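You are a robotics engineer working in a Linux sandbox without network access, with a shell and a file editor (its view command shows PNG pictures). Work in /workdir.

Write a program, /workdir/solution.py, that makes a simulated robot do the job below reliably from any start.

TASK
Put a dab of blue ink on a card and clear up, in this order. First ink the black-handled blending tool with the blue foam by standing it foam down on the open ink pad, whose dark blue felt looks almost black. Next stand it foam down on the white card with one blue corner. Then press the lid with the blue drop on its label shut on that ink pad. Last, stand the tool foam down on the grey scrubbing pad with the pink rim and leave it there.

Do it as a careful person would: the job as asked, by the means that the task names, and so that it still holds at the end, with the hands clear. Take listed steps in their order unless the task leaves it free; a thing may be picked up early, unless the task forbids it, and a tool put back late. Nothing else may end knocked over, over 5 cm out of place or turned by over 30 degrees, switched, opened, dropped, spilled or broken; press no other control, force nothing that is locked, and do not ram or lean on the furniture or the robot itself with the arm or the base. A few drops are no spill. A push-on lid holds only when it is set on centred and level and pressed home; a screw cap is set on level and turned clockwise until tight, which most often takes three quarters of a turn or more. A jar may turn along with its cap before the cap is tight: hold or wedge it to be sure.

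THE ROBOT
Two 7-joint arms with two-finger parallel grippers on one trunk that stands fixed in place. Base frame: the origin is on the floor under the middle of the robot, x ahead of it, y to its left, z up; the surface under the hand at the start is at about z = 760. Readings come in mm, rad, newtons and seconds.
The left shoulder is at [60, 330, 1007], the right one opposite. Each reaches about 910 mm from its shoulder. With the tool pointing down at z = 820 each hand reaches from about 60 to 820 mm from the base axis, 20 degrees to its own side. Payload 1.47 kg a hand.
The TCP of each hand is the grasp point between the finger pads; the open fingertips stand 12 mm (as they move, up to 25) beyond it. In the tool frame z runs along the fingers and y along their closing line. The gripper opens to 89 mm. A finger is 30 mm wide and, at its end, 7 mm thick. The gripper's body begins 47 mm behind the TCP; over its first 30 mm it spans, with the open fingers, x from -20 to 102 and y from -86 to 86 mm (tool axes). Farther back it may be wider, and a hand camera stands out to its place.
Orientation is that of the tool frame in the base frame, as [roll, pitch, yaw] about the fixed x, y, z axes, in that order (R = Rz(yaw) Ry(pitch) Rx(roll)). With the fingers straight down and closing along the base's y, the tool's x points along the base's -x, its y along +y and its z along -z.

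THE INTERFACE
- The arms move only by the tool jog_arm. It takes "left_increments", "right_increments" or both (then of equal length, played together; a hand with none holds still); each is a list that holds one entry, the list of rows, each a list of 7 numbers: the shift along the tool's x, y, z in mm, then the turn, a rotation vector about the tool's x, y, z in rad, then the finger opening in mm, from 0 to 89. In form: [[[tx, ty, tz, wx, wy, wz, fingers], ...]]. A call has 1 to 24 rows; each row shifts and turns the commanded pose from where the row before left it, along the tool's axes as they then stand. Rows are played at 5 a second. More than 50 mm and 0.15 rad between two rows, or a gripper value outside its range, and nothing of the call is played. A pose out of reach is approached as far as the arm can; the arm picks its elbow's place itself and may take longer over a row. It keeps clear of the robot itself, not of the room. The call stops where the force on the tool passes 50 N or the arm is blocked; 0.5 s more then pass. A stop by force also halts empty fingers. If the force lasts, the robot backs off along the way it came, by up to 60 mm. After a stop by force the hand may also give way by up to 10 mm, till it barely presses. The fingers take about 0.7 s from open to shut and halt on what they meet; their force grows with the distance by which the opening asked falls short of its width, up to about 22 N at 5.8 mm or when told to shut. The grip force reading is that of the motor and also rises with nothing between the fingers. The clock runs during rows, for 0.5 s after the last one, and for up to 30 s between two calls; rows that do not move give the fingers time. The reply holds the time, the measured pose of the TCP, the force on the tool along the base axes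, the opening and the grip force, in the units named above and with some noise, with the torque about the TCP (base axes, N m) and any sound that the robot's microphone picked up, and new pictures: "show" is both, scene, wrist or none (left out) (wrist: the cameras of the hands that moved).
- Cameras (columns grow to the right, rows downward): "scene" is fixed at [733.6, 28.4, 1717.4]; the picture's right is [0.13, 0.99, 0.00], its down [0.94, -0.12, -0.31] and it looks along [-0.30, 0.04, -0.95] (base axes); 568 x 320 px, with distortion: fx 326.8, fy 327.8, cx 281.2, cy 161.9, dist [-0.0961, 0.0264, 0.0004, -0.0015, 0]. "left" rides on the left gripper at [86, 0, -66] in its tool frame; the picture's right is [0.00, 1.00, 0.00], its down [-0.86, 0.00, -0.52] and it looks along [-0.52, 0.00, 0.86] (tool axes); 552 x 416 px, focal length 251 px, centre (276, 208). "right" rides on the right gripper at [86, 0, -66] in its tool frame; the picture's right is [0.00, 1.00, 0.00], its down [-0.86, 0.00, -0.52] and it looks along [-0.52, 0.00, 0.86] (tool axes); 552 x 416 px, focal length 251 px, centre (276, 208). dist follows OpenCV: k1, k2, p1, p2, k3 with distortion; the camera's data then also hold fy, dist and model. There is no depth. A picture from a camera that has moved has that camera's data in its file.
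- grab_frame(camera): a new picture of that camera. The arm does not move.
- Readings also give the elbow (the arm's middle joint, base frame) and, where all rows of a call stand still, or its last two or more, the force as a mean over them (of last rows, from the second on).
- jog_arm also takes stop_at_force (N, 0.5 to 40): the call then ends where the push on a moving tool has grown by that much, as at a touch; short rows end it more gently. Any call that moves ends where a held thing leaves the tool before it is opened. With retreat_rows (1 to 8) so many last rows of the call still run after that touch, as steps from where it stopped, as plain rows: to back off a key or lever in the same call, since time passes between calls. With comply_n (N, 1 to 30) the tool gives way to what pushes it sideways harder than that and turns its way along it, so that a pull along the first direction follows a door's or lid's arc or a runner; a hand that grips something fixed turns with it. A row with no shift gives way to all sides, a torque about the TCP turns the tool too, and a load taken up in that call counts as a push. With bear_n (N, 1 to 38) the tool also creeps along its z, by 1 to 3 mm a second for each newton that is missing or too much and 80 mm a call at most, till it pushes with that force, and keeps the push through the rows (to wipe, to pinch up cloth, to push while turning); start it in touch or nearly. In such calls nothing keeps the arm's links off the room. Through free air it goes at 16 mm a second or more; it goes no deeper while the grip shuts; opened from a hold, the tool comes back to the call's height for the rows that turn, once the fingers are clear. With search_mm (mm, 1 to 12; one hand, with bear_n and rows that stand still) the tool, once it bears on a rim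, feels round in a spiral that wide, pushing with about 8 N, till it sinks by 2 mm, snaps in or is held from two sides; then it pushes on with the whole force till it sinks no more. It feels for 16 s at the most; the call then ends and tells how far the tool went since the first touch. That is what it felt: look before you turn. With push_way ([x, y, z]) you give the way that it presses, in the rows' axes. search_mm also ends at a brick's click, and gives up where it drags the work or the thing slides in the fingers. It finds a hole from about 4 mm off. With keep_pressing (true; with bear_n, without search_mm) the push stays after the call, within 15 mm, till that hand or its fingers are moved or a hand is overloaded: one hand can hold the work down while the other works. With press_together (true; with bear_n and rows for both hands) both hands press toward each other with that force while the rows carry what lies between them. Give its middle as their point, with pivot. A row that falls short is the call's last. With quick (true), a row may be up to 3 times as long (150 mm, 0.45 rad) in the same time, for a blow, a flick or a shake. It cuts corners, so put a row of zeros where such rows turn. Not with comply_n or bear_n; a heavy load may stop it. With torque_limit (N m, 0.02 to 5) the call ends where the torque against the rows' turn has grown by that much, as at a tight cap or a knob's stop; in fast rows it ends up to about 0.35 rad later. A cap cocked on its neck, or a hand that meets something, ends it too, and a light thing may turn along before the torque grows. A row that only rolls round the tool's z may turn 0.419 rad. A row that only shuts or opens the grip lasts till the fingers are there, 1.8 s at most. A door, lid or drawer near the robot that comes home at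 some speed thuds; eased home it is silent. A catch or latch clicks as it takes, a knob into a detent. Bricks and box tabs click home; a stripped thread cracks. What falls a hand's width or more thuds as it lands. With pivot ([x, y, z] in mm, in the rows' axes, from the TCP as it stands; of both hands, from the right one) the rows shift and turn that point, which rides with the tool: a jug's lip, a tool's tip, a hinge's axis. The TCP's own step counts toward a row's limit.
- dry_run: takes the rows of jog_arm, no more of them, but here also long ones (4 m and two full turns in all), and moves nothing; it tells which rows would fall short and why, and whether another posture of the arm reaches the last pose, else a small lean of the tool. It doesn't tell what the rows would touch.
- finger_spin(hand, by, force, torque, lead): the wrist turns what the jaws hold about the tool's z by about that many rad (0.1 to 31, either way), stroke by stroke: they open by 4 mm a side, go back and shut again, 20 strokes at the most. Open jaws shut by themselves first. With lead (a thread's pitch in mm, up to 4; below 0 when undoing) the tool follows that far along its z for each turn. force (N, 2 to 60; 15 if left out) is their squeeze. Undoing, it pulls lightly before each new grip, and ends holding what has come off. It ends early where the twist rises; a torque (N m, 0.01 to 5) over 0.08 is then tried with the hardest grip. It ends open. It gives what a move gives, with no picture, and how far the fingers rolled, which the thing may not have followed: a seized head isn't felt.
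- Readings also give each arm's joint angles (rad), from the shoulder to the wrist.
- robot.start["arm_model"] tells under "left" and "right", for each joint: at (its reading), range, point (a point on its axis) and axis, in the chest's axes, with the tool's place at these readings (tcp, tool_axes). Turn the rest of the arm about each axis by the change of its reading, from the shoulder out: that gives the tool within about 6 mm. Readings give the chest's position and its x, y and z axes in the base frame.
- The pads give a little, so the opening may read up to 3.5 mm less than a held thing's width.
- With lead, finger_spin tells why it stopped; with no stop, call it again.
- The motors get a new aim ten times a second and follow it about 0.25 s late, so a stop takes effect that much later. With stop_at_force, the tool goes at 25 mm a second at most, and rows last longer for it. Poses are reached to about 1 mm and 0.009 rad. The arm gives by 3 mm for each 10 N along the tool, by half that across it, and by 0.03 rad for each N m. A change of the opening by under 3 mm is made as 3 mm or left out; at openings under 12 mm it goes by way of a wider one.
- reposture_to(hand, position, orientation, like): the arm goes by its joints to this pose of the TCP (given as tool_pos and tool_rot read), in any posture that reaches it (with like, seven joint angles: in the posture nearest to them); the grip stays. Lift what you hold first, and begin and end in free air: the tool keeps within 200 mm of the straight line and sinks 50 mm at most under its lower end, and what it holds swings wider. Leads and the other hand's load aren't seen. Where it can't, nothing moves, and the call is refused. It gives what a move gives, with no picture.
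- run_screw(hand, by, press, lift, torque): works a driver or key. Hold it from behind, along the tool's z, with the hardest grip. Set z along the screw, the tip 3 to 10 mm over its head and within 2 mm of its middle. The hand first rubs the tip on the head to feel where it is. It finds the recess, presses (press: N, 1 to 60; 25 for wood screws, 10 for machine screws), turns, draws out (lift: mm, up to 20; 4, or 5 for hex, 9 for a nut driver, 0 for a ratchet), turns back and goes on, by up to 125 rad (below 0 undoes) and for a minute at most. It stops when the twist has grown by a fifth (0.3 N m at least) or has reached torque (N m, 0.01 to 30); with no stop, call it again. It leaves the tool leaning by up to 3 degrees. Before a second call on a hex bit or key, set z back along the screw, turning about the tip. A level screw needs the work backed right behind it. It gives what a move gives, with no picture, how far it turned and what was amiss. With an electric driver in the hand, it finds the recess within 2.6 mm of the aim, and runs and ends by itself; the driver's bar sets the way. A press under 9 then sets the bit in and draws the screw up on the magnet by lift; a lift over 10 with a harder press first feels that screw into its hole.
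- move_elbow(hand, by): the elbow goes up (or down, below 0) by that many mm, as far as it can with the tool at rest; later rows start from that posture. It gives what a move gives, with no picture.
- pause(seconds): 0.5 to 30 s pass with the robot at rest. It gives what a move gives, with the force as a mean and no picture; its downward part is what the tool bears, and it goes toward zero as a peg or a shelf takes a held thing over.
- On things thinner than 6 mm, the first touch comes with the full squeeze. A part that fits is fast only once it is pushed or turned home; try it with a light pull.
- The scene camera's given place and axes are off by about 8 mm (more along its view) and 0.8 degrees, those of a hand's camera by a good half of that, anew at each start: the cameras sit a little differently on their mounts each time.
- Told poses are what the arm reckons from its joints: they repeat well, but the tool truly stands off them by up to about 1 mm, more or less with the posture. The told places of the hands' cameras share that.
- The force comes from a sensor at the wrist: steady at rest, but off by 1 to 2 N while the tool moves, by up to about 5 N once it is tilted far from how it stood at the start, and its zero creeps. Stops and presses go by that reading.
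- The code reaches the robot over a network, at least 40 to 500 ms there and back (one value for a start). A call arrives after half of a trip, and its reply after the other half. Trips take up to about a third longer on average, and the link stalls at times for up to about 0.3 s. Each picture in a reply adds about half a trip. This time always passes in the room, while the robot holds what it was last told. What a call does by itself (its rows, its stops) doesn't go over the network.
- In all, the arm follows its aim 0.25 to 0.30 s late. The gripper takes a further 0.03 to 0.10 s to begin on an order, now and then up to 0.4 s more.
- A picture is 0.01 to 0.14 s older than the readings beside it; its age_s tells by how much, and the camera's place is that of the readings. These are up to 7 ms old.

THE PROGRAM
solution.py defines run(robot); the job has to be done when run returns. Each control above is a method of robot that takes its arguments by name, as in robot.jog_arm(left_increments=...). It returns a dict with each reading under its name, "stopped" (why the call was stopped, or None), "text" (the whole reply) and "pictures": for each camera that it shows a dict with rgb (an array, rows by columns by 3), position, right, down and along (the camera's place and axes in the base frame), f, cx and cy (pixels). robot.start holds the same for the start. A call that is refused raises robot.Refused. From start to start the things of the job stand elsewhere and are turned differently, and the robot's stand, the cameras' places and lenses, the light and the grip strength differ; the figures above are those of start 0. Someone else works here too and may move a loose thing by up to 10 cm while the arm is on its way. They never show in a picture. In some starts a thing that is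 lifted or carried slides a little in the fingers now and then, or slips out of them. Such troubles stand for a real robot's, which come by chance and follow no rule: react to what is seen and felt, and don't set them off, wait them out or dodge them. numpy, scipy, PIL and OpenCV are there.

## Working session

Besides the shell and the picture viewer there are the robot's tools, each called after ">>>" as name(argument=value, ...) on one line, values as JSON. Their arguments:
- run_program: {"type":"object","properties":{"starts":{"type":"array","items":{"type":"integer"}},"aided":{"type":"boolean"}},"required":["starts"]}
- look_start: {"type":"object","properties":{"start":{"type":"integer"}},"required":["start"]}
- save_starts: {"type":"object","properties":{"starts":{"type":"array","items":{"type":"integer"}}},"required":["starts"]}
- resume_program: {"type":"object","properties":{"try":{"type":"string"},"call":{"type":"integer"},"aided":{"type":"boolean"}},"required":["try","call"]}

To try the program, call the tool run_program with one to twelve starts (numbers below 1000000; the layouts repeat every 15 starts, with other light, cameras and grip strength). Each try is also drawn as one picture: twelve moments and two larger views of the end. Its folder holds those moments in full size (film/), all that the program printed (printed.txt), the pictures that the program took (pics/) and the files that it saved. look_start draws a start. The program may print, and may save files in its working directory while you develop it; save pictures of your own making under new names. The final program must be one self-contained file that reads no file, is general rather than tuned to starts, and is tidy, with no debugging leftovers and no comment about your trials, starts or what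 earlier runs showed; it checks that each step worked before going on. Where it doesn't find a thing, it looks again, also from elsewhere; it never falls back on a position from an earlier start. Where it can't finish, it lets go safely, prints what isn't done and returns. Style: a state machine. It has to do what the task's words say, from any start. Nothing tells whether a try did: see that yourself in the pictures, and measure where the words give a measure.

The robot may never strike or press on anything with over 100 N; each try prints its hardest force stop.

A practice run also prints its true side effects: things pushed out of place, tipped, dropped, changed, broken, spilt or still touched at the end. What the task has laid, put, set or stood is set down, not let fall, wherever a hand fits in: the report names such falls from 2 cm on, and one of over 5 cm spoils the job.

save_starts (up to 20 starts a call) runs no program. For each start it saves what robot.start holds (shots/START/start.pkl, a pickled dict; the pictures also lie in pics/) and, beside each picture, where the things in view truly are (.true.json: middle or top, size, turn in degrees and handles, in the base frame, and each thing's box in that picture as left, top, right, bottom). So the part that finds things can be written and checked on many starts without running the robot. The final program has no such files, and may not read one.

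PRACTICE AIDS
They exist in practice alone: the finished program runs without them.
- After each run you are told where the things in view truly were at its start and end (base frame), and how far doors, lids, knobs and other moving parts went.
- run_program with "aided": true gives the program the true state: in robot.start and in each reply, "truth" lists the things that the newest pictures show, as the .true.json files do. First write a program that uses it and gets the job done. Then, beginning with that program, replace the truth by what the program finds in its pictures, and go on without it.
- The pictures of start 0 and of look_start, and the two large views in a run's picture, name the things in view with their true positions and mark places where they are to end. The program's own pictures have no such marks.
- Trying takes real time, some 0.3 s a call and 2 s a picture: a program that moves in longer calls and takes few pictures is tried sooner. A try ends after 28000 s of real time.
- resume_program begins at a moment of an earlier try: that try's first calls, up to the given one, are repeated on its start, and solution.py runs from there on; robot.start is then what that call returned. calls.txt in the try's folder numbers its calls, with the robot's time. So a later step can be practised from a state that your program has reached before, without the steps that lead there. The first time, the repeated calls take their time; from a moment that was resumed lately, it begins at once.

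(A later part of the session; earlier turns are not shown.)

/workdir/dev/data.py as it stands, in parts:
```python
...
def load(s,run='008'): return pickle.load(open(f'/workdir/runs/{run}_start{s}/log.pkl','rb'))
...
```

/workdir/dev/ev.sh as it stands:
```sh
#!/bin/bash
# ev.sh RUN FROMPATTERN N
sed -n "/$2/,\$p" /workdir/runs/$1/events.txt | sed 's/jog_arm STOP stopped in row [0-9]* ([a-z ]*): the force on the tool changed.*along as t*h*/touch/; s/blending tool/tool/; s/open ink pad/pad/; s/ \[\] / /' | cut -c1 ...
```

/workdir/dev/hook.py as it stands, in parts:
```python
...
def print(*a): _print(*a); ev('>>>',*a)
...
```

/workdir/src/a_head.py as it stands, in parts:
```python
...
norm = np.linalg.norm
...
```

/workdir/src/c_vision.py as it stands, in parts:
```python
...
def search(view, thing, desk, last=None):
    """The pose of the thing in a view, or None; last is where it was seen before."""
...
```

```bash
cd /workdir; grep -n "place_tool" runs/017_start12/moves.txt | sed 's/T \[[^]]*\] //' | cut -c1-220 | sed -n '6,14p'; echo; grep "inspect_tool\|place_tool" runs/017_start6/moves.txt | awk '$1>108' | sed 's/T \[[^]]*\] //' | cut -c1-220 | head -14; python - <<'E'
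import pickle
d=pickle.load(open('/workdir/shots/0/start.pkl','rb'))
m=d['arm_model']['left']
print(m if not isinstance(m,dict) else {k:v for k,v in m.items()})
E
```

```text
32:49 place_tool r rows 2  grip 41.3 goal [620.6, 104.6, 848.4] off [0.1, 0.0, 0.0] F [0.1, 0.2, 1.1] open 40.8 gf 0.0 q [-2.293, -1.068, 2.365, 1.168, 1.555, 1.468, 1.124] t 119.9 None
33:50 place_tool r rows 4  grip 41.3 goal [620.7, 104.6, 917.7] off [0.0, -0.2, 0.1] F [-0.1, -0.3, 0.4] open 40.8 gf 0.0 q [-2.283, -0.983, 2.313, 1.141, 1.518, 1.536, 1.213] t 121.4 None
42:63 place_tool l rows 3  grip 0.0 goal [613.8, 125.5, 859.8] off [-0.9, -0.1, -0.7] F [-0.3, -0.1, 0.0] open 16.7 gf 21.8 q [2.7, -0.822, -2.072, 1.625, -0.773, 1.173, 0.55] t 147.6 None
43:64 place_tool l rows 8  grip 0.0 goal [639.3, -24.8, 859.7] off [-1.1, 17.0, 0.9] F [-0.1, 0.1, 0.0] open 16.7 gf 21.9 q [3.06, -1.389, -1.552, 1.079, -1.419, 1.676, 0.749] t 149.4 None
44:65 place_tool l rows 3  grip 0.0 goal [639.3, -24.8, 859.7] off [-1.9, 16.1, 0.9] F [-0.1, -0.6, -0.3] open 16.7 gf 22.3 q [3.058, -1.389, -1.552, 1.084, -1.417, 1.672, 0.75] t 150.3 None
45:66 place_tool l rows 3  grip 0.0 goal [639.3, -24.8, 859.7] off [-1.8, 16.2, 0.9] F [-0.1, -0.5, -0.3] open 16.7 gf 22.3 q [3.058, -1.389, -1.552, 1.082, -1.417, 1.674, 0.75] t 151.2 None
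46:67 place_tool l rows 3  grip 0.0 goal [639.3, -24.8, 859.7] off [-1.7, 15.3, 0.8] F [-0.5, -0.5, -0.1] open 16.7 gf 22.2 q [3.061, -1.389, -1.553, 1.077, -1.417, 1.674, 0.75] t 152.0 None
58:83 place_tool l rows 3  grip 0.0 goal [614.5, 125.5, 859.8] off [-0.3, 0.1, -0.5] F [0.0, -0.6, 0.1] open 16.7 gf 22.0 q [2.573, -1.347, -1.527, 1.569, -1.346, 1.613, 0.745] t 180.6 None
59:84 place_tool l rows 8  grip 0.0 goal [639.9, -24.6, 859.6] off [-2.5, 17.7, -0.2] F [-0.4, -0.6, -0.6] open 16.7 gf 21.8 q [3.063, -1.356, -1.607, 1.073, -1.361, 1.651, 0.737] t 182.1 None

121 inspect_tool l rows 8  grip 89.0 goal [661.7, -17.4, 899.2] off [1.4, 0.3, 0.4] F [0.1, 0.1, 1.1] open 88.8 gf 0.0 q [2.82, -0.888, -2.046, 1.649, -1.229, 0.705, 0.71] t 242.6 None
123 inspect_tool l rows 8  grip 89.0 goal [598.9, 17.0, 879.4] off [-0.5, -0.2, -0.7] F [0.3, -0.6, 2.1] open 88.8 gf 0.0 q [2.52, -0.813, -1.967, 2.107, -2.602, 0.515, 1.955] t 245.7 None
125 inspect_tool l rows 3  grip 89.0 goal [598.4, 16.8, 891.5] off [-0.1, 0.1, 0.2] F [0.3, -0.1, 1.9] open 88.8 gf 0.0 q [2.503, -0.784, -1.946, 2.107, -2.562, 0.496, 1.937] t 247.4 None
126 inspect_tool l rows 12  grip 89.0 goal [461.9, -237.2, 909.2] off [8.6, 16.0, -0.8] F [-0.2, 0.5, 1.7] open 88.8 gf 0.0 q [3.06, -1.279, -1.607, 1.702, -1.684, 1.063, 0.798] t 249.9 None
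127 inspect_tool l rows 3  grip 89.0 goal [461.9, -237.2, 909.2] off [8.3, 16.2, -1.0] F [-0.3, 0.2, 1.4] open 88.8 gf 0.1 q [3.06, -1.278, -1.609, 1.703, -1.684, 1.061, 0.799] t 250.8 None
128 inspect_tool l rows 3  grip 89.0 goal [461.9, -237.2, 909.2] off [8.4, 16.2, -1.0] F [-0.3, 0.1, 1.3] open 88.8 gf 0.0 q [3.06, -1.278, -1.609, 1.703, -1.684, 1.061, 0.799] t 251.7 None
129 inspect_tool l rows 3  grip 89.0 goal [461.9, -237.2, 909.2] off [8.4, 16.2, -1.1] F [-0.1, 0.4, 1.4] open 88.8 gf 0.1 q [3.06, -1.278, -1.609, 1.703, -1.684, 1.061, 0.799] t 252.7 None
132 inspect_tool l rows 12  grip 89.0 goal [657.2, -39.2, 899.2] off [0.1, 0.4, 0.9] F [0.4, -0.4, 0.1] open 88.8 gf 0.1 q [2.923, -1.176, -1.721, 1.518, -1.698, 1.3, 1.347] t 258.3 None
134 inspect_tool l rows 8  grip 89.0 goal [585.2, -39.4, 879.4] off [-0.4, -0.6, 0.5] F [0.9, -0.3, 0.8] open 88.8 gf 0.1 q [2.868, -1.0, -1.843, 2.035, -2.217, 1.354, 1.979] t 261.3 None
136 inspect_tool l rows 3  grip 89.0 goal [584.8, -40.0, 891.6] off [0.4, 0.0, -0.1] F [0.5, -0.2, 0.4] open 88.8 gf 0.0 q [2.854, -0.986, -1.82, 2.037, -2.196, 1.353, 1.962] t 263.0 None
137 inspect_tool l rows 12  grip 89.0 goal [449.2, -253.3, 909.2] off [53.6, 86.8, -12.2] F [0.3, -0.2, 0.8] open 88.8 gf 0.0 q [3.058, -1.323, -1.566, 1.843, -2.08, 1.471, 1.553] t 264.7 None
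138 inspect_tool l rows 5  grip 89.0 goal [449.2, -253.3, 909.2] off [54.5, 87.2, -12.8] F [0.8, 0.3, 0.8] open 88.8 gf 0.0 q [3.058, -1.321, -1.567, 1.841, -2.08, 1.471, 1.557] t 265.7 None
139 inspect_tool l rows 5  grip 89.0 goal [449.2, -253.3, 909.2] off [54.5, 87.2, -12.8] F [0.4, 0.0, 0.7] open 88.8 gf 0.1 q [3.058, -1.321, -1.567, 1.841, -2.08, 1.471, 1.557] t 266.6 None
140 inspect_tool l rows 5  grip 89.0 goal [449.2, -253.3, 909.2] off [54.5, 87.2, -12.8] F [0.4, 0.0, 1.0] open 88.8 gf 0.1 q [3.058, -1.321, -1.567, 1.841, -2.08, 1.471, 1.557] t 267.6 None
{'at': [0.67003, -0.31852, -0.26913, 2.21727, -0.08831, 1.23308, -2.69828], 'range': [[-3.05433, 3.05433], [-2.02458, 2.05949], [-3.05433, 3.05433], [-0.05236, 3.15905], [-3.05433, 3.05433], [-1.65806, 3.10669], [-3.05433, 3.05433]], 'point': [[60.0, 330.0, 0.0], [60.0, 330.0, 0.0], [-11.9, 387.0, 278.3], [34.4, 368.1, 294.1], [352.4, 224.7, 253.5], [352.4, 224.7, 253.5], [421.1, 192.1, 156.6]], 'axis': [[0.0, 0.0, -1.0], [0.621, 0.7838, 0.0], [0.2455, -0.1945, -0.9497], [0.4007, 0.9124, -0.0833], [-0.8525, 0.4046, 0.3311], [0.4287, 0.9034, -0.0001], [-0.0002, 0.0002, 1.0]], 'slides': [False, False, False, False, False, False, False], 'tcp': [421.1, 192.1, 6.8], 'tool_axes': [[-1.0, -0.0002, -0.0002], [-0.0002, 1.0, -0.0002], [0.0002, -0.0002, -1.0]]}
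```

```bash
cd /workdir && cat > dev/qs.py <<'E'
import sys,re,numpy as np
for run in sys.argv[1:]:
    rows=[(l.split()[0],l.split()[1],l.split()[2],eval(re.search(r' q (\[.*?\])',l).group(1))) for l in open(f'/workdir/runs/{run}/moves.txt') if ' q [' in l]
    for h in 'lr':
        Q=np.array([r[3] for r in rows if r[2]==h])
        print(run,h,'signs',''.join('+' if q[1]>0 else '-' if abs(q[0])<1.3 else 'X' for q in Q)[:70],'max|q1,q3,q5,q7|',np.abs(Q[:,[0,2,4,6]]).max(0).round(1),'q6',Q[:,5].min().round(1))
E
python dev/qs.py 017_start{5,6,8,9,11,12,13,14} 016_start{3,7,10}; head -16 runs/017_start12/moves.txt | sed 's/ off.* q / q /' | cut -c1-150
```

```text
017_start5 l signs -+-+++++-+++++++++++++++++++++++++++++++++++++++++++++++++++++++++++++ max|q1,q3,q5,q7| [1.3 1.3 2.8 2.5] q6 -0.6
017_start5 r signs --+-++++++++++++++++++++---- max|q1,q3,q5,q7| [1.2 1.1 0.7 1.5] q6 -0.8
017_start6 l signs ++-+++++-XXXXXXXXXXXXXXXXXXXXXXXXXXXXXXXXXXXXXXXXXXXXXXXXXXXXXXXXXXXXX max|q1,q3,q5,q7| [3.1 2.1 2.6 2. ] q6 -0.7
017_start6 r signs XX--XXXXXXXXXXXXXXXXXXXXXX--XXXXXXXXXXXXXXXX+ max|q1,q3,q5,q7| [2.3 2.3 2.7 2.6] q6 -1.5
017_start8 l signs -+-XXXXX-XXXXXXXXXXXXXXXXXXXXXXXXXXXXXXXXXXXXXXXXXXXXXXXXXXXXXXXXXXXXX max|q1,q3,q5,q7| [3.1 2.3 2.6 2.2] q6 0.2
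017_start8 r signs --+-++++++++++++++++++++++++++++++++++++++++++++++++++++++++ max|q1,q3,q5,q7| [1.5 2.2 1.1 1.7] q6 -0.7
017_start9 l signs -+-+++++-++++++++++++++++++++++++++++++- max|q1,q3,q5,q7| [1.2 1.2 0.5 1.5] q6 -0.6
017_start9 r signs --+-+++++++++++++++++++++++++++++++++++++++-++-+++++-------- max|q1,q3,q5,q7| [1.2 1.1 0.9 1.6] q6 -0.9
017_start11 l signs -+-XXXXX-XXXXXXXXXXXXXXXXXXXXXXXXXXXXXXXXXXXXXXXXXXXXXXXXXXXXXXXXXXXXX max|q1,q3,q5,q7| [3.1 2.3 2.6 2.2] q6 0.1
017_start11 r signs ++X+XXXXXXXXXXXXXXXXXXXXXXXXXXXXXXXXXXXXXXXXX-XX max|q1,q3,q5,q7| [2.7 2.6 2.8 2.5] q6 0.2
017_start12 l signs X+-XXXXX-XXXXXXXXXXXXXXXXXXXXXXXXXXXXXXXXXXXXXXXXXXXXXXXXXXXXXXXXXXXXX max|q1,q3,q5,q7| [3.1 2.3 2.5 2.1] q6 0.2
017_start12 r signs XX--XXXXXXXXXXXXXXXXXXXXX max|q1,q3,q5,q7| [2.3 2.4 2.6 1.8] q6 0.4
017_start13 l signs +++XXXXX-XXXXXXXXXXXXXXXXXXXXXXXXXXXXXXXXXXXXXXXXXXXXXXXXXXXXXXXXXXXXX max|q1,q3,q5,q7| [3.1 2.4 2.5 2.1] q6 0.2
017_start13 r signs -+-+++++++++++++++++++++-++- max|q1,q3,q5,q7| [1.3 1.3 1.  1.7] q6 -0.9
017_start14 l signs ++-+++++-XXXXXXXXXXXXXXXXXXXXXXXXXXXXXXXXXXXXXXXXXXXXXXXXXXXXXXXXXXXXX max|q1,q3,q5,q7| [3.1 2.2 2.3 2. ] q6 -0.8
017_start14 r signs --+-++++++++++++++++++++++- max|q1,q3,q5,q7| [1.2 1.2 1.3 1.6] q6 -0.7
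016_start3 l signs -+-XXXXX-XXXXXXXXXXXXXXXXXXXXXXXXXXXXXXXXXXXXXXXXXXXXXXXXXXXX- max|q1,q3,q5,q7| [3.1 2.3 2.6 2.2] q6 0.2
016_start3 r signs --+-+++++++++++++++++++++-+++-++++++++++-+X max|q1,q3,q5,q7| [1.4 1.2 1.2 1.6] q6 -0.8
016_start7 l signs -+-+++++-++++++++++++++++++++++++++++++++++++++++++++++++++ max|q1,q3,q5,q7| [1.9 2.6 0.8 1.6] q6 -0.7
016_start7 r signs --+-++++++++++++++++++++++++++++++++++++++++++++--+- max|q1,q3,q5,q7| [1.  1.  0.7 1.5] q6 -0.8
016_start10 l signs -+-+++++-++++++++++++++++++++++++++++++++++++++++++++++-- max|q1,q3,q5,q7| [1.2 1.  0.7 1.5] q6 -0.6
016_start10 r signs --+-++++++++++++++++++++++++++++++++++++++++++++-++- max|q1,q3,q5,q7| [1.1 1.1 1.2 1.7] q6 -0.8
1 survey r rows 24  grip 89.0 goal [400.0, -600.0, 1000.0] q [-1.819, -0.403, 1.162, 2.098, 0.387, 1.239, -0.913] t 5.5 None
2 survey r rows 10  grip 89.0 goal [400.0, -600.0, 1000.0] q [-2.058, -0.469, 1.196, 2.079, 0.457, 1.279, -0.374] t 8.1 None
3 survey l rows 24  grip 89.0 goal [583.1, 62.4, 1039.0] q [1.419, -0.017, -0.962, 2.044, 0.063, 0.611, -0.143] t 13.6 None
4 survey l rows 6  grip 89.0 goal [583.1, 62.4, 1039.0] q [1.421, 0.019, -0.935, 2.035, -0.113, 0.559, 0.225] t 15.5 None
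6 survey l rows 9  grip 89.0 goal [523.1, 232.4, 1039.0] q [1.143, -0.588, -0.862, 2.379, -0.63, 0.688, 0.304] t 18.3 None
8 survey l rows 19  grip 89.0 goal [553.9, 49.5, 893.2] q [2.684, -0.78, -1.92, 1.728, -0.716, 1.159, -0.873] t 23.0 None
10 survey l rows 17  grip 89.0 goal [585.8, 120.0, 882.2] q [2.756, -0.602, -2.206, 1.735, -0.538, 1.086, 0.377] t 27.3 None
12 survey l rows 17  grip 89.0 goal [659.5, 209.1, 893.2] q [2.77, -0.684, -2.328, 1.513, -0.613, 1.18, 1.71] t 31.6 None
14 survey l rows 22  grip 89.0 goal [588.3, 154.8, 859.8] q [2.4, -0.469, -2.145, 2.21, -2.513, 0.26, 2.142] t 37.0 None
16 survey l rows 3  grip 89.0 goal [588.7, 154.5, 891.9] q [2.402, -0.354, -2.157, 2.189, -2.443, 0.155, 2.143] t 45.8 None
17 survey l rows 19  grip 89.0 goal [400.0, 600.0, 1000.0] q [0.918, -0.737, -1.243, 2.033, -0.696, 1.436, 0.557] t 50.9 None
18 survey r rows 19  grip 89.0 goal [583.5, -63.2, 1038.5] q [-1.283, -0.867, 1.393, 1.944, 1.124, 0.981, -0.546] t 55.4 None
20 survey r rows 9  grip 89.0 goal [523.5, -233.2, 1038.5] q [-1.082, -0.81, 0.998, 2.325, 1.096, 1.014, -0.911] t 58.2 None
22 survey r rows 19  grip 89.0 goal [554.9, -49.6, 892.7] q [-1.782, -0.686, 2.033, 1.719, 0.757, 1.187, -1.803] t 62.9 None
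24 survey r rows 17  grip 89.0 goal [585.9, -121.0, 881.8] q [-1.792, -0.908, 1.819, 1.707, 0.922, 1.288, -0.524] t 67.2 None
26 survey r rows 17  grip 89.0 goal [658.6, -209.2, 892.7] q [-2.058, -1.122, 1.709, 1.466, 1.042, 1.436, 0.82] t 71.5 None
```

```bash
cd /workdir && W=150 dev/ev.sh 017_start8 inspect_lid 16; echo; W=190 dev/ev.sh 017_start11 inspect_lid 34; echo; W=190 dev/ev.sh 017_start14 inspect_lid 13
```

```text
inspect_lid r call 78 t 159.4 pic 24
   traced lid [833.2, 150.7, 760.0] tilt 0.0 err [-0.8, -0.3, 0.0] -0.2 truetilt 0
take_lid l call 85 t 174.3 pic 26
   before grasp lid [833.2, 150.7, 760.0] tilt 0.0 err [-0.8, -0.3, 0.0] -0.2 truetilt 0
   gripped left 68.6 yaw,lean [-64.2, 42.0] off [0.3, 0.4, 0.6]
seat_lid l call 90 t 183.9 pic 27
   in hand lid [648.1, 47.2, 787.9] tilt 0.4 err [-0.9, -0.8, 0.9] 0.4 truetilt 0
      slid [1.5, -1.1, -0.2] [0.0, 0.3, 0.4]
   follow pad [695.2, 100.4, 760.0] tilt 0.0 err [-0.8, -1.6, 0.0] 0.2 truetilt 0
   traced pad [695.5, 101.1, 760.3] tilt 0.0 err [-0.5, -0.9, 0.3] -0.0 truetilt 0
   in hand lid [696.3, 99.0, 793.6] tilt 7.2 err [-1.7, -1.0, 0.6] -0.0 truetilt 7
      slid [0.1, 0.0, -0.0] [0.1, 0.1, 0.1]
   call 98 touch [689.1, 98.2, 793.7] F [2.3, -0.6, -1.2] T [130.0, 150.0, 210.0] open 69.8
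   release at [689.9, 100.2, 770.1] tilt 0.5 yaw,lean [49.4, 41.4] F [2.3, -0.6, -1.2] rel pad [-3.55, 3.82, 10.05]
inspect_lid l call 100 t 200.1 pic 29
   traced lid [683.8, 94.4, 769.9] tilt 4.6 err [-1.2, -0.6, 1.9] -0.5 truetilt 3

inspect_lid r call 76 t 169.7 pic 24
   traced lid [784.3, 151.7, 760.0] tilt 0.0 err [0.3, 0.7, 0.0] -0.2 truetilt 0
take_lid l call 83 t 185.9 pic 26
   before grasp lid [785.0, 150.9, 760.0] tilt 0.0 err [1.0, -0.1, 0.0] -0.2 truetilt 0
   gripped left 68.9 yaw,lean [-64.2, 24.0] off [-0.2, 0.2, 0.4]
seat_lid l call 88 t 196.2 pic 27
   call 90 jog_arm STOP stopped in row 7 (left hand): the held thing left the tool; the commanded pose is now the measured one [644.8, 152.0, 812.4] F [0.0, -0.3, 0.3] T [50.0, 0.0, 0.0] ope
>>> seat_lid: the lid slipped out of the fingers
recover l call 91 t 201.1 pic 27
   release at [645.9, 158.1, 788.5] tilt 0.3 yaw,lean [-99.2, 24.1] F [-0.2, -0.1, -0.1] rel pad [69.93, -0.6, 28.48]
inspect_lid l call 93 t 204.1 pic 27
   traced lid [657.2, 154.1, 770.5] tilt 10.1 err [-0.8, -0.9, 1.5] -0.4 truetilt 10
take_lid l call 95 t 209.1 pic 28
   before grasp lid [657.8, 153.8, 769.9] tilt 10.0 err [-0.2, -1.2, 0.9] -0.4 truetilt 10
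   gripped left 68.9 yaw,lean [-87.9, 33.5] off [0.1, 0.1, -0.0]
seat_lid l call 100 t 221.1 pic 29
   in hand lid [646.7, 158.8, 787.1] tilt 1.2 err [0.7, -0.2, 0.1] 0.2 truetilt 1
      slid [-0.5, 0.2, 1.1] [0.9, 0.3, 0.5]
   follow pad [637.2, 87.3, 760.0] tilt 0.0 err [1.2, 1.3, 0.0] -0.6 truetilt 0
   traced pad [637.0, 86.8, 760.1] tilt 0.0 err [1.0, 0.8, 0.1] -0.2 truetilt 0
   call 104 jog_arm STOP stopped in row 4 (left hand): the held thing left the tool; the commanded pose is now the measured one [639.5, 75.1, 816.6] F [-0.7, -0.5, 0.6] T [80.0, -60.0, 10.0]
>>> seat_lid: the lid slipped out of the fingers
recover l call 105 t 228.3 pic 30
   release at [637.8, 84.0, 792.7] tilt 7.4 yaw,lean [-98.8, 20.9] F [-0.5, -0.5, 0.0] rel pad [-3.14, -1.17, 32.72]
inspect_lid l call 107 t 231.4 pic 30
   traced lid [657.8, 84.5, 769.4] tilt 13.6 err [-2.2, 0.5, 0.4] -0.1 truetilt 14
take_lid l call 109 t 234.6 pic 31
   before grasp lid [658.5, 83.6, 769.7] tilt 14.1 err [-1.5, -0.4, 0.7] -0.0 truetilt 14
   gripped left 68.9 yaw,lean [-95.0, 27.9] off [0.0, -0.0, -0.0]
seat_lid l call 114 t 245.2 pic 32
   in hand lid [650.3, 156.1, 786.9] tilt 0.3 err [0.3, 0.1, -0.1] 0.3 truetilt 0
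      slid [-0.7, 0.3, 1.1] [-0.1, -0.1, 0.0]
   follow pad [640.9, 86.4, 760.0] tilt 0.0 err [0.9, 0.4, 0.0] 0.1 truetilt 0
   traced pad [640.6, 85.9, 760.1] tilt 0.0 err [0.6, -0.1, 0.1] 0.3 truetilt 0

inspect_lid l call 83 t 162.8 pic 25
   traced lid [784.7, 150.5, 760.0] tilt 0.0 err [0.7, -0.5, 0.0] -0.1 truetilt 0
take_lid l call 89 t 170.6 pic 27
   before grasp lid [784.8, 149.9, 760.0] tilt 0.0 err [0.8, -1.1, 0.0] -0.1 truetilt 0
   gripped left 68.9 yaw,lean [-64.1, 24.0] off [-0.5, 0.0, 0.2]
seat_lid l call 94 t 181.1 pic 28
   call 96 jog_arm STOP stopped in row 10 (left hand): the held thing left the tool; the commanded pose is now the measured one [691.6, 97.9, 816.5] F [0.0, 0.6, 3.3] T [-30.0, 20.0, -10.0] 
>>> seat_lid: the lid slipped out of the fingers
recover l call 97 t 186.5 pic 28
   release at [685.3, 97.3, 792.7] tilt 0.4 yaw,lean [6.9, 24.1] F [-0.4, 0.8, 3.5] rel pad [-5.09, -32.76, 32.7]
inspect_lid l call 99 t 189.2 pic 28
   traced lid [698.4, 66.1, 769.9] tilt 10.4 err [-0.6, 0.1, 0.9] 0.3 truetilt 10
take_lid l call 101 t 192.4 pic 29
```

```bash
cd /workdir && f(){ awk -v a=$2 -v b=$3 '$1>=a && $1<=b' runs/$1/moves.txt | sed 's/T \[[^]]*\] //' | cut -c1-215; }; f 017_start11 88 91; f 017_start11 100 105;  f 017_start11 114 120; echo; f 017_start14 94 97; echo; f 017_start8 93 98; W=150 dev/ev.sh 017_start8 "call 100" 16 | tail -13; cat dev/x_lid.py; ls runs/017_start11 runs/017_start11/film
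```

```text
88 take_lid l rows 2  grip 0.0 goal [787.5, 145.0, 783.4] off [0.2, 0.2, 0.5] F [0.3, -0.4, 0.3] open 68.9 gf 27.8 q [2.791, -1.428, -1.927, 0.974, -0.993, 1.019, -0.653] t 196.2 None
89 seat_lid l rows 3  grip 0.0 goal [787.7, 145.2, 811.9] off [-0.2, -0.1, -1.0] F [-0.4, -0.1, 0.1] open 68.9 gf 27.9 q [2.786, -1.388, -1.906, 0.977, -0.977, 1.058, -0.646] t 197.6 None
90 seat_lid l rows 9  grip 0.0 goal [644.3, 152.0, 811.9] off [0.5, -0.0, 0.5] F [0.0, -0.3, 0.3] open 0.0 gf 22.1 q [2.407, -1.332, -1.763, 1.569, -0.958, 1.152, -1.052] t 199.6 stopped in row 7 (left hand): the he
91 seat_lid l rows 4  grip 0.0 goal [644.8, 152.0, 812.4] off [0.0, 0.0, 0.0] F [-0.2, -0.1, -0.1] open 0.0 gf 22.0 q [2.407, -1.332, -1.763, 1.569, -0.958, 1.152, -1.052] t 201.1 None
100 take_lid l rows 2  grip 0.0 goal [659.4, 151.3, 793.9] off [0.1, 0.0, 0.2] F [-0.2, -0.1, 0.6] open 68.9 gf 27.4 q [2.377, -1.428, -1.778, 1.543, -0.894, 1.047, -0.977] t 221.1 None
101 seat_lid l rows 3  grip 0.0 goal [659.5, 151.3, 821.8] off [-0.4, -0.6, 0.4] F [-0.2, -0.1, -0.2] open 68.9 gf 27.8 q [2.37, -1.388, -1.745, 1.546, -0.871, 1.08, -0.958] t 222.4 None
102 seat_lid l rows 7  grip 0.0 goal [644.3, 151.9, 811.5] off [0.3, 0.4, 0.0] F [-0.4, -0.1, 0.0] open 68.9 gf 27.8 q [2.405, -1.325, -1.772, 1.573, -0.948, 1.141, -1.054] t 224.6 None
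104 seat_lid l rows 4  grip 0.0 goal [640.0, 76.2, 817.6] off [-0.5, -1.1, -1.0] F [-0.7, -0.5, 0.6] open 0.0 gf 21.6 q [2.709, -1.306, -1.815, 1.318, -0.888, 1.311, -0.976] t 226.8 stopped in row 4 (left hand): the
105 seat_lid l rows 4  grip 0.0 goal [639.5, 75.1, 816.6] off [0.1, 0.1, 0.0] F [-0.5, -0.5, 0.0] open 0.0 gf 21.5 q [2.707, -1.304, -1.815, 1.319, -0.888, 1.311, -0.976] t 228.3 None
114 take_lid l rows 2  grip 0.0 goal [663.3, 76.5, 792.3] off [0.0, 0.0, 0.2] F [0.0, -0.1, 0.2] open 68.9 gf 28.1 q [2.848, -1.419, -1.836, 1.0, -0.806, 1.433, -1.059] t 245.2 None
115 seat_lid l rows 3  grip 0.0 goal [663.3, 76.5, 821.1] off [0.4, 0.2, -0.0] F [-0.5, -0.3, 0.0] open 68.9 gf 28.0 q [2.848, -1.382, -1.813, 0.988, -0.789, 1.475, -1.049] t 246.6 None
116 seat_lid l rows 7  grip 0.0 goal [649.0, 149.6, 811.5] off [-0.6, -0.3, -0.2] F [-0.2, -0.5, 0.0] open 68.9 gf 27.3 q [2.435, -1.333, -1.77, 1.531, -0.942, 1.171, -1.091] t 248.7 None
118 seat_lid l rows 4  grip 0.0 goal [643.5, 75.3, 817.7] off [-0.3, -0.0, -0.1] F [-0.4, -0.1, 0.0] open 29.6 gf 3.5 q [2.684, -1.306, -1.81, 1.351, -0.902, 1.269, -0.951] t 250.7 stopped in row 4 (left hand): the 
119 seat_lid l rows 4  grip 0.0 goal [643.2, 75.3, 817.6] off [0.0, 0.1, 0.0] F [-0.2, -0.3, 0.2] open 0.0 gf 22.7 q [2.684, -1.306, -1.81, 1.351, -0.902, 1.269, -0.951] t 252.2 None
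120 recover l rows 2  grip 24.0 goal [643.2, 75.4, 817.6] off [0.0, 0.0, 0.0] F [-0.2, -0.2, 0.1] open 23.9 gf 0.1 q [2.684, -1.306, -1.81, 1.351, -0.902, 1.269, -0.951] t 253.5 None

94 take_lid l rows 2  grip 0.0 goal [787.6, 144.9, 782.7] off [-0.5, -0.8, 1.0] F [0.2, -0.5, 2.6] open 68.9 gf 28.3 q [2.758, -1.6, -1.597, 0.963, -1.351, 1.176, -0.593] t 181.1 None
95 seat_lid l rows 3  grip 0.0 goal [787.1, 144.1, 811.7] off [0.3, 0.4, -1.1] F [0.0, 0.1, 0.2] open 68.9 gf 28.0 q [2.758, -1.56, -1.58, 0.962, -1.33, 1.211, -0.586] t 182.2 None
96 seat_lid l rows 20  grip 0.0 goal [624.2, 69.9, 811.7] off [67.4, 28.0, 4.8] F [0.0, 0.6, 3.3] open 0.0 gf 21.9 q [2.639, -1.323, -1.73, 1.618, -1.737, 1.262, 1.292] t 185.1 stopped in row 10 (left hand): the hel
97 seat_lid l rows 4  grip 0.0 goal [691.6, 97.9, 816.5] off [0.0, -0.1, -0.1] F [-0.4, 0.8, 3.5] open 0.0 gf 22.3 q [2.639, -1.325, -1.73, 1.618, -1.737, 1.262, 1.292] t 186.5 None

94 seat_lid l rows 4  grip 0.0 goal [699.8, 99.0, 817.5] off [-0.3, 0.0, 0.4] F [1.6, -0.4, -1.4] open 68.6 gf 25.8 q [3.042, -1.449, -1.663, 1.227, -2.009, 1.852, 1.871] t 191.2 None
96 seat_lid l rows 3  grip 0.0 goal [699.7, 99.0, 808.9] off [-0.4, 0.1, -0.1] F [1.6, -0.4, -1.5] open 68.6 gf 26.1 q [3.051, -1.463, -1.67, 1.211, -2.009, 1.847, 1.874] t 192.6 None
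97 seat_lid l rows 9 3.5 grip 0.0 goal [699.3, 99.1, 797.3] off [0.0, 0.0, 0.7] F [1.7, -0.5, -1.4] open 68.6 gf 25.8 q [3.053, -1.477, -1.682, 1.21, -2.016, 1.834, 1.881] t 194.9 None
98 seat_lid l rows 10 7.0 grip 0.0 goal [688.5, 98.8, 790.4] off [0.6, -0.6, 3.3] F [2.3, -0.6, -1.2] open 69.8 gf 25.8 q [2.967, -1.461, -1.71, 1.401, -2.073, 1.805, 2.035] t 197.2 stopped in row 8 (left hand): the
   before grasp lid [683.9, 94.6, 769.5] tilt 3.6 err [-1.1, -0.4, 1.5] -0.4 truetilt 3
   gripped left 69.0 yaw,lean [-136.4, 18.6] off [-0.6, 0.1, -0.2]
seat_lid l call 108 t 216.5 pic 31
   in hand lid [647.6, 46.0, 788.1] tilt 0.1 err [-0.4, 0.0, 1.1] -0.4 truetilt 1
      slid [0.3, -0.2, -0.1] [0.2, 0.1, -0.2]
   follow pad NONE
>>> seat_lid: the ink pad is not where it was
recover l call 112 t 224.9 pic 32
   call 115 touch [689.2, 98.4, 791.3] F [-0.4, 0.2, 1.3] T [10.0, -100.0, 20.0] open 69.0
   release at [685.2, 93.7, 769.9] tilt 3.8 yaw,lean [-136.4, 18.9] F [-0.4, 0.2, 1.3] rel pad [-11.57, 3.2, 9.88]
inspect_lid l call 120 t 240.6 pic 32
   traced lid [684.4, 94.1, 769.9] tilt 3.6 err [-1.6, -0.9, 1.9] -0.3 truetilt 3
take_lid l call 123 t 247.1 pic 33
_ns=Job.next_step
def ns(self):
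    if self.todo and self.todo[0] is PAD: self.todo[:]=[LID]
    return _ns(self)
ns.__name__='next_step'
Job.next_step=ns
runs/017_start11:
calls.txt
events.txt
film
film.png
log.pkl
moves.txt
pics
printed.txt
solution.py

runs/017_start11/film:
00_0s.png
01_23s.png
02_46s.png
03_72s.png
04_92s.png
05_115s.png
06_138s.png
07_164s.png
08_200s.png
09_254s.png
10_298s.png
11_332s.png
```

```bash
cd /workdir && sed -n '88,92p;101,106p' runs/017_start11/calls.txt | cut -c1-400; cat > solution.py <<'E'
import numpy as np
def run(robot):
    def rep(tag,r):
        t=[x for x in r.get('truth',[]) if x['name']=='blue ink pad lid']
        print(tag,r['time'],r['left_tool_pos'],r['left_opening'],r['left_grasp_force'],str(r['stopped'])[:60],t and (t[0]['centre'],t[0].get('tilt')))
    rep('start',robot.start)
    for k in range(4):
        r=robot.jog_arm(left_increments=[[[0,0,0,0,0,0,0]]*10],show='wrist'); rep('still',r)
    for k in range(6):
        s=1 if k%2 else -1
        r=robot.jog_arm(left_increments=[[[0,40*s,0,0,0,0,0]]*2+[[0,0,0,0,0,0,0]]*2],show='wrist'); rep('move',r)
        if r['left_opening']<50: break
E
```

```text
88 196.2 s jog_arm
89 197.6 s jog_arm
90 199.6 s jog_arm
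91 201.1 s jog_arm
92 202.6 s jog_arm
101 222.4 s jog_arm
102 224.6 s jog_arm
103 224.7 s grab_frame
104 226.8 s jog_arm
105 228.3 s jog_arm
106 229.8 s jog_arm
```

>>> resume_program(try="017_start11", call=103, aided=true)

```text
start 11: the program ran to its end; ended at 246 s after 10 calls; force stops 0; side effects: ink pad blue was pushed out of place; picture: runs/018_start11/film.png
truly, at the start (base frame, mm): blending tool for blue ink middle [703.0, -106.0, 773.0], turned -84.0 degrees; blue ink pad middle [634.0, 89.0, 768.0], turned 81.0 degrees; white card with a blue corner middle [689.0, -24.0, 761.0], its own corners [[620.0, 31.0, 760.0], [619.0, -77.0, 760.0], [759.0, -78.0, 760.0], [759.0, 30.0, 760.0]], 100% lying open; stamp scrubbing pad middle [532.0, -141.0, 767.0], turned 14.0 degrees; ink roller middle [667.0, -470.0, 767.0], turned -90.0 degrees; rubber roller middle [734.0, -470.0, 776.0], turned to 1.8 degrees (shut 0.0, open 360.0); rubber stamp middle [905.0, -300.0, 772.0], turned -76.0 degrees; craft heat tool middle [696.0, -585.0, 785.0], turned -90.0 degrees; black ink pad lid middle [904.0, -165.0, 772.0], turned -106.0 degrees; heat tool switch middle [755.0, -586.0, 815.0], turned to -12.0 degrees (shut -12.0, open 12.0); black ink pad middle [904.0, -165.0, 768.0], turned -106.0 degrees; star stamp middle [905.0, -390.0, 772.0], turned -117.0 degrees; flower stamp middle [905.0, -470.0, 772.0], turned -80.0 degrees
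truly, at the end (base frame, mm): blending tool for blue ink middle [701.0, -47.0, 803.0], turned -160.0 degrees; blue ink pad middle [596.0, 79.0, 768.0], turned 114.0 degrees; white card with a blue corner middle [689.0, -24.0, 760.0], its own corners [[620.0, 31.0, 760.0], [619.0, -77.0, 760.0], [759.0, -78.0, 760.0], [759.0, 30.0, 760.0]], 100% lying open; stamp scrubbing pad middle [532.0, -141.0, 767.0], turned 14.0 degrees; blue ink pad lid middle [700.0, 143.0, 767.0], turned -102.0 degrees; red ink pad lid middle [900.0, 205.0, 772.0], turned -79.0 degrees; red ink pad middle [900.0, 205.0, 768.0], turned -79.0 degrees; white gift tag blank middle [835.0, 330.0, 761.0], its own corners [[796.0, 361.0, 760.0], [790.0, 307.0, 760.0], [875.0, 299.0, 760.0], [880.0, 352.0, 760.0]], 100% lying open; yellow ink pad lid middle [904.0, 82.0, 772.0], turned -97.0 degrees; yellow ink pad middle [904.0, 82.0, 768.0], turned -97.0 degrees; cream card middle [670.0, 465.0, 761.0], its own corners [[602.0, 521.0, 760.0], [598.0, 413.0, 760.0], [738.0, 408.0, 760.0], [742.0, 516.0, 760.0]], 100% lying open; teal ink pad lid middle [900.0, -40.0, 772.0], turned -87.0 degrees; kraft gift tag blank middle [832.0, 420.0, 761.0], its own corners [[787.0, 443.0, 760.0], [792.0, 389.0, 760.0], [877.0, 397.0, 760.0], [872.0, 450.0, 760.0]], 100% lying open; blending tool for yellow ink middle [995.0, 100.0, 802.0], turned -90.0 degrees; blending tool for red ink middle [995.0, 210.0, 802.0], turned -90.0 degrees; ink roller middle [667.0, -470.0, 767.0], turned -90.0 degrees
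truly, parts that move: rubber roller turns from 0 (shut) to 360 (open) degrees: 1.8 at the start, 1.8 to 1.8 on the way, 1.8 at the end; heat tool switch turns from -12 (shut) to 12 (open) degrees: -12 at the start, -12 to -12 on the way, -12 at the end; stamping platform lid turns from 0 (shut) to 171 (open) degrees: -0.5 at the start, -0.5 to -0.5 on the way, -0.5 at the end
start 224.7 [644.6, 152.4, 811.4] 68.9 27.8 None ([646.0, 159.0, 794.0], 1)
still 227.5 [644.6, 152.4, 811.5] 68.9 27.4 None ([646.0, 159.0, 794.0], 1)
still 230.3 [644.6, 152.4, 811.5] 68.9 28.2 None ([646.0, 159.0, 794.0], 1)
still 233.1 [644.7, 152.4, 811.5] 68.9 27.8 None ([646.0, 159.0, 794.0], 1)
still 235.9 [644.6, 152.4, 811.5] 68.9 27.5 None ([646.0, 159.0, 794.0], 1)
move 238.1 [723.8, 138.8, 810.6] 65.9 27.6 None ([723.0, 146.0, 786.0], 8)
move 239.8 [643.9, 151.9, 811.1] 65.9 27.4 None ([644.0, 158.0, 786.0], 8)
move 241.5 [723.9, 140.4, 810.9] 65.9 28.1 None ([723.0, 146.0, 786.0], 8)
move 243.1 [644.0, 152.2, 811.3] 65.9 28.0 None ([643.0, 158.0, 787.0], 8)
move 244.4 [723.5, 139.7, 810.3] 54.0 2.0 stopped in row 4 (left hand): the held thing left the tool;  ([700.0, 143.0, 767.0], 0)
move 246.1 [644.0, 152.3, 809.9] 0.0 20.8 None ([700.0, 143.0, 767.0], 0)
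```

```bash
cd /workdir && python - <<'E'
import re,glob,numpy as np
for f in sorted(glob.glob('runs/01[2-7]_start*/events.txt')):
    L=open(f).read().split('\n'); out=[]
    for a,b in zip(L,L[1:]):
        if 'slid' in b and 'in hand' in a:
            v=eval(re.findall(r'\[.*?\]',b)[0]); w=eval(re.findall(r'\[.*?\]',b)[1])
            if np.linalg.norm(v)>3.5 or np.linalg.norm(w)>4: out.append(f"{'L' if 'lid' in a else 'T'}{v}{w}")
        if 'slipped' in b: out.append(b[4:8]+'OUT')
    print(f.split('/')[1],' '.join(out)[:420])
E
```

```text
012_start1 
012_start2 L[-2.0, -3.6, 7.7][7.3, 1.4, 4.3] T[0.4, -2.8, -2.7][1.8, 2.0, 0.4]
012_start3 T[-1.4, 3.5, -1.3][-2.8, 0.0, -0.6] L[-0.6, 1.3, -1.7][3.8, -0.4, 1.4] L[-0.1, 2.3, -0.4][5.1, 3.4, 2.2] L[-0.2, 3.8, 0.4][-1.8, 0.2, -0.6]
012_start4 seatOUT seatOUT
012_start5 seatOUT seatOUT
012_start6 L[-1.6, -1.3, 5.0][-0.2, 1.0, -0.2] L[-2.1, -1.1, 5.1][-0.3, 0.7, 0.0] L[0.4, -0.7, -0.7][4.1, -0.1, 1.8] L[-1.6, -2.0, 2.1][-4.6, 0.5, -1.9] L[7.2, -0.3, -5.2][-2.9, 10.5, 1.0] L[-8.8, -2.0, 7.8][-1.8, -9.1, -2.6] T[4.9, -6.3, -0.8][4.6, 3.8, 2.2]
013_start4 T[2.4, 1.3, -3.3][-1.4, 1.2, -0.6]
013_start6 
014_start3 
014_start5 
015_start3 
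015_start5 
016_start10 T[5.5, -0.6, -6.7][0.6, 5.3, -0.7] T[1.9, 3.4, 0.9][-1.8, -0.3, -1.3]
016_start3 T[-0.3, 2.5, -3.1][-1.3, -1.2, -0.3]
016_start4 T[1.7, 3.1, 0.7][-1.7, 0.3, -0.8] seatOUT
016_start7 
017_start11 seatOUT seatOUT seatOUT T[0.9, 4.6, -0.8][-3.3, 0.2, -1.4]
017_start12 
017_start13 
017_start14 seatOUT
017_start5 
017_start6 
017_start8 
017_start9 
```

```bash
cd /workdir && grep -n "seat_lid" runs/017_start9/moves.txt | head -3 | cut -c1-120; cat > solution.py <<'E'
import numpy as np
from scipy.spatial.transform import Rotation as Ro
def run(robot):
    last=[None]
    def rep(tag,r):
        t=[x for x in r.get('truth',[]) if x['name']=='blue ink pad lid']
        s=(tag,r['left_opening'],t and (np.round(np.array(t[0]['centre'])-r['left_tool_pos']).tolist(),t[0].get('tilt')))
        print(*s)
    r=robot.start; rep('start',r)
    R=Ro.from_euler('xyz',r['left_tool_rot']).as_matrix()
    def go(d,n): return robot.jog_arm(left_increments=[[list(R.T@np.array(d,float)/n)+[0,0,0,0]]*n+[[0]*7]],show='wrist')
    r=go([0,0,20],8); rep('up',r)
    for k in range(6):
        r=go([-40 if k%2==0 else 40,0,0],10); rep('slow',r)
        if r['left_opening']<50: return
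    for k in range(8):
        r=go([0,96 if k%2==0 else -96,0],2); rep('fast',r)
        if r['left_opening']<50: return
E
```

```text
58:85 seat_lid l rows 3  grip 0.0 goal [736.8, 94.9, 811.8] off [-0.3, 0.2, -0.3] F [0.0, -0.7, -0.5] T [0.04, 0.01, 0.0
59:86 seat_lid l rows 9  grip 0.0 goal [587.6, 121.0, 811.8] off [-0.2, -0.2, -0.1] F [0.4, -0.5, -1.0] T [0.01, 0.07, 0
60:88 seat_lid l rows 4  grip 0.0 goal [580.7, 50.5, 816.8] off [0.0, 0.1, -0.5] F [0.4, -0.1, -0.8] T [-0.01, 0.06, 0.0
```

>>> resume_program(try="017_start11", call=103, aided=true)

```text
start 11: the program ran to its end; ended at 259 s after 15 calls; force stops 0; side effects: ink pad blue/cap is still touched; picture: runs/019_start11/film.png
truly, at the start (base frame, mm): blending tool for blue ink middle [703.0, -106.0, 773.0], turned -84.0 degrees; blue ink pad middle [634.0, 89.0, 768.0], turned 81.0 degrees; white card with a blue corner middle [689.0, -24.0, 761.0], its own corners [[620.0, 31.0, 760.0], [619.0, -77.0, 760.0], [759.0, -78.0, 760.0], [759.0, 30.0, 760.0]], 100% lying open; stamp scrubbing pad middle [532.0, -141.0, 767.0], turned 14.0 degrees; ink roller middle [667.0, -470.0, 767.0], turned -90.0 degrees; rubber roller middle [734.0, -470.0, 776.0], turned to 1.8 degrees (shut 0.0, open 360.0); rubber stamp middle [905.0, -300.0, 772.0], turned -76.0 degrees; craft heat tool middle [696.0, -585.0, 785.0], turned -90.0 degrees; black ink pad lid middle [904.0, -165.0, 772.0], turned -106.0 degrees; heat tool switch middle [755.0, -586.0, 815.0], turned to -12.0 degrees (shut -12.0, open 12.0); black ink pad middle [904.0, -165.0, 768.0], turned -106.0 degrees; star stamp middle [905.0, -390.0, 772.0], turned -117.0 degrees; flower stamp middle [905.0, -470.0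, 772.0], turned -80.0 degrees
truly, at the end (base frame, mm): blending tool for blue ink middle [702.0, -47.0, 803.0], turned -160.0 degrees; blue ink pad middle [636.0, 86.0, 768.0], turned 80.0 degrees; white card with a blue corner middle [689.0, -24.0, 760.0], its own corners [[620.0, 31.0, 760.0], [619.0, -77.0, 760.0], [759.0, -78.0, 760.0], [759.0, 30.0, 760.0]], 100% lying open; stamp scrubbing pad middle [532.0, -141.0, 767.0], turned 14.0 degrees; blue ink pad lid middle [648.0, 158.0, 805.0], turned -99.0 degrees; red ink pad lid middle [900.0, 205.0, 772.0], turned -79.0 degrees; red ink pad middle [900.0, 205.0, 768.0], turned -79.0 degrees; white gift tag blank middle [835.0, 330.0, 761.0], its own corners [[796.0, 361.0, 760.0], [790.0, 307.0, 760.0], [875.0, 299.0, 760.0], [880.0, 352.0, 760.0]], 100% lying open; yellow ink pad lid middle [904.0, 82.0, 772.0], turned -97.0 degrees; yellow ink pad middle [904.0, 82.0, 768.0], turned -97.0 degrees; cream card middle [670.0, 465.0, 761.0], its own corners [[602.0, 521.0, 760.0], [598.0, 413.0, 760.0], [738.0, 408.0, 760.0], [742.0, 516.0, 760.0]], 100% lying open; teal ink pad lid middle [900.0, -40.0, 772.0], turned -87.0 degrees; kraft gift tag blank middle [832.0, 420.0, 761.0], its own corners [[787.0, 443.0, 760.0], [792.0, 389.0, 760.0], [877.0, 397.0, 760.0], [872.0, 450.0, 760.0]], 100% lying open; blending tool for yellow ink middle [995.0, 100.0, 802.0], turned -90.0 degrees; blending tool for red ink middle [995.0, 210.0, 802.0], turned -90.0 degrees; ink roller middle [667.0, -470.0, 767.0], turned -90.0 degrees
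truly, parts that move: rubber roller turns from 0 (shut) to 360 (open) degrees: 1.8 at the start, 1.8 to 1.8 on the way, 1.8 at the end; heat tool switch turns from -12 (shut) to 12 (open) degrees: -12 at the start, -12 to -12 on the way, -12 at the end
start 68.9 ([2.0, 7.0, -17.0], 1)
up 68.9 ([1.0, 6.0, -17.0], 1)
slow 68.9 ([1.0, 6.0, -17.0], 1)
slow 68.9 ([1.0, 7.0, -17.0], 1)
slow 68.9 ([1.0, 6.0, -17.0], 1)
slow 68.9 ([0.0, 7.0, -17.0], 1)
slow 68.9 ([1.0, 6.0, -17.0], 1)
slow 68.9 ([1.0, 6.0, -17.0], 1)
fast 68.9 ([1.0, 6.0, -17.0], 1)
fast 68.9 ([2.0, 6.0, -17.0], 1)
fast 68.9 ([1.0, 6.0, -17.0], 1)
fast 68.9 ([1.0, 7.0, -17.0], 1)
fast 65.5 ([2.0, 6.0, -25.0], 9)
fast 65.5 ([2.0, 5.0, -25.0], 9)
fast 65.5 ([3.0, 5.0, -25.0], 9)
fast 65.5 ([3.0, 6.0, -26.0], 9)
```

```bash
cd /workdir && sed -i 's/for k in range(6):/for k in range(0):/; s/for k in range(8):/for k in range(24):/; s/        print(\*s)/        if s[1]<68 or tag!="fast": print(*s)/' solution.py && echo "    rep('end',r)" >> solution.py
```

```text
(no output)
```

>>> resume_program(try="017_start9", call=87, aided=true)

```text
start 9: the program ran to its end; ended at 224 s after 25 calls; force stops 0; side effects: ink pad blue/cap is still touched; picture: runs/020_start9/film.png
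truly, at the start (base frame, mm): blending tool for blue ink middle [653.0, -156.0, 773.0], turned -84.0 degrees; blue ink pad middle [578.0, 59.0, 768.0], turned -98.0 degrees; white card with a blue corner middle [639.0, -74.0, 761.0], its own corners [[570.0, -19.0, 760.0], [569.0, -127.0, 760.0], [709.0, -128.0, 760.0], [709.0, -20.0, 760.0]], 100% lying open; stamp scrubbing pad middle [424.0, -340.0, 767.0], turned 88.0 degrees; blue ink pad lid middle [734.0, 101.0, 767.0], turned -64.0 degrees; cream card middle [620.0, 415.0, 761.0], its own corners [[552.0, 471.0, 760.0], [548.0, 363.0, 760.0], [688.0, 358.0, 760.0], [692.0, 466.0, 760.0]], 100% lying open; blue foam pad middle [691.0, -151.0, 779.0], turned -84.0 degrees
truly, at the end (base frame, mm): blending tool for blue ink middle [639.0, -77.0, 803.0], turned -138.0 degrees; blue ink pad middle [579.0, 59.0, 768.0], turned -98.0 degrees; white card with a blue corner middle [639.0, -74.0, 760.0], its own corners [[570.0, -19.0, 760.0], [569.0, -127.0, 760.0], [709.0, -128.0, 760.0], [709.0, -20.0, 760.0]], 100% lying open; stamp scrubbing pad middle [424.0, -340.0, 767.0], turned 88.0 degrees; blue ink pad lid middle [589.0, 128.0, 815.0], turned -99.0 degrees; white gift tag blank middle [785.0, 280.0, 761.0], its own corners [[746.0, 311.0, 760.0], [740.0, 257.0, 760.0], [825.0, 249.0, 760.0], [830.0, 302.0, 760.0]], 100% lying open; red ink pad lid middle [850.0, 155.0, 772.0], turned -79.0 degrees; yellow ink pad lid middle [854.0, 32.0, 772.0], turned -97.0 degrees; cream card middle [620.0, 415.0, 761.0], its own corners [[552.0, 471.0, 760.0], [548.0, 363.0, 760.0], [688.0, 358.0, 760.0], [692.0, 466.0, 760.0]], 100% lying open; ink roller middle [617.0, -520.0, 767.0], turned -90.0 degrees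; kraft gift tag blank middle [782.0, 370.0, 761.0], its own corners [[737.0, 393.0, 760.0], [742.0, 339.0, 760.0], [827.0, 347.0, 760.0], [822.0, 400.0, 760.0]], 100% lying open; teal ink pad lid middle [850.0, -90.0, 772.0], turned -87.0 degrees; blending tool for red ink middle [945.0, 160.0, 802.0], turned -90.0 degrees; blending tool for yellow ink middle [945.0, 50.0, 802.0], turned -90.0 degrees; rubber roller middle [684.0, -520.0, 776.0], turned to 1.8 degrees (shut 0.0, open 360.0); spare blending tool middle [935.0, 250.0, 796.0], turned -90.0 degrees
truly, parts that move: rubber roller turns from 0 (shut) to 360 (open) degrees: 1.8 at the start, 1.8 to 1.8 on the way, 1.8 at the end; heat tool switch turns from -12 (shut) to 12 (open) degrees: -12 at the start, -12 to -12 on the way, -12 at the end; stamping platform lid turns from 0 (shut) to 171 (open) degrees: -0.5 at the start, -0.5 to -0.5 on the way, -0.5 at the end
start 68.8 ([1.0, 6.0, -17.0], 0)
up 68.8 ([1.0, 6.0, -18.0], 0)
end 68.8 ([1.0, 6.0, -17.0], 0)
```

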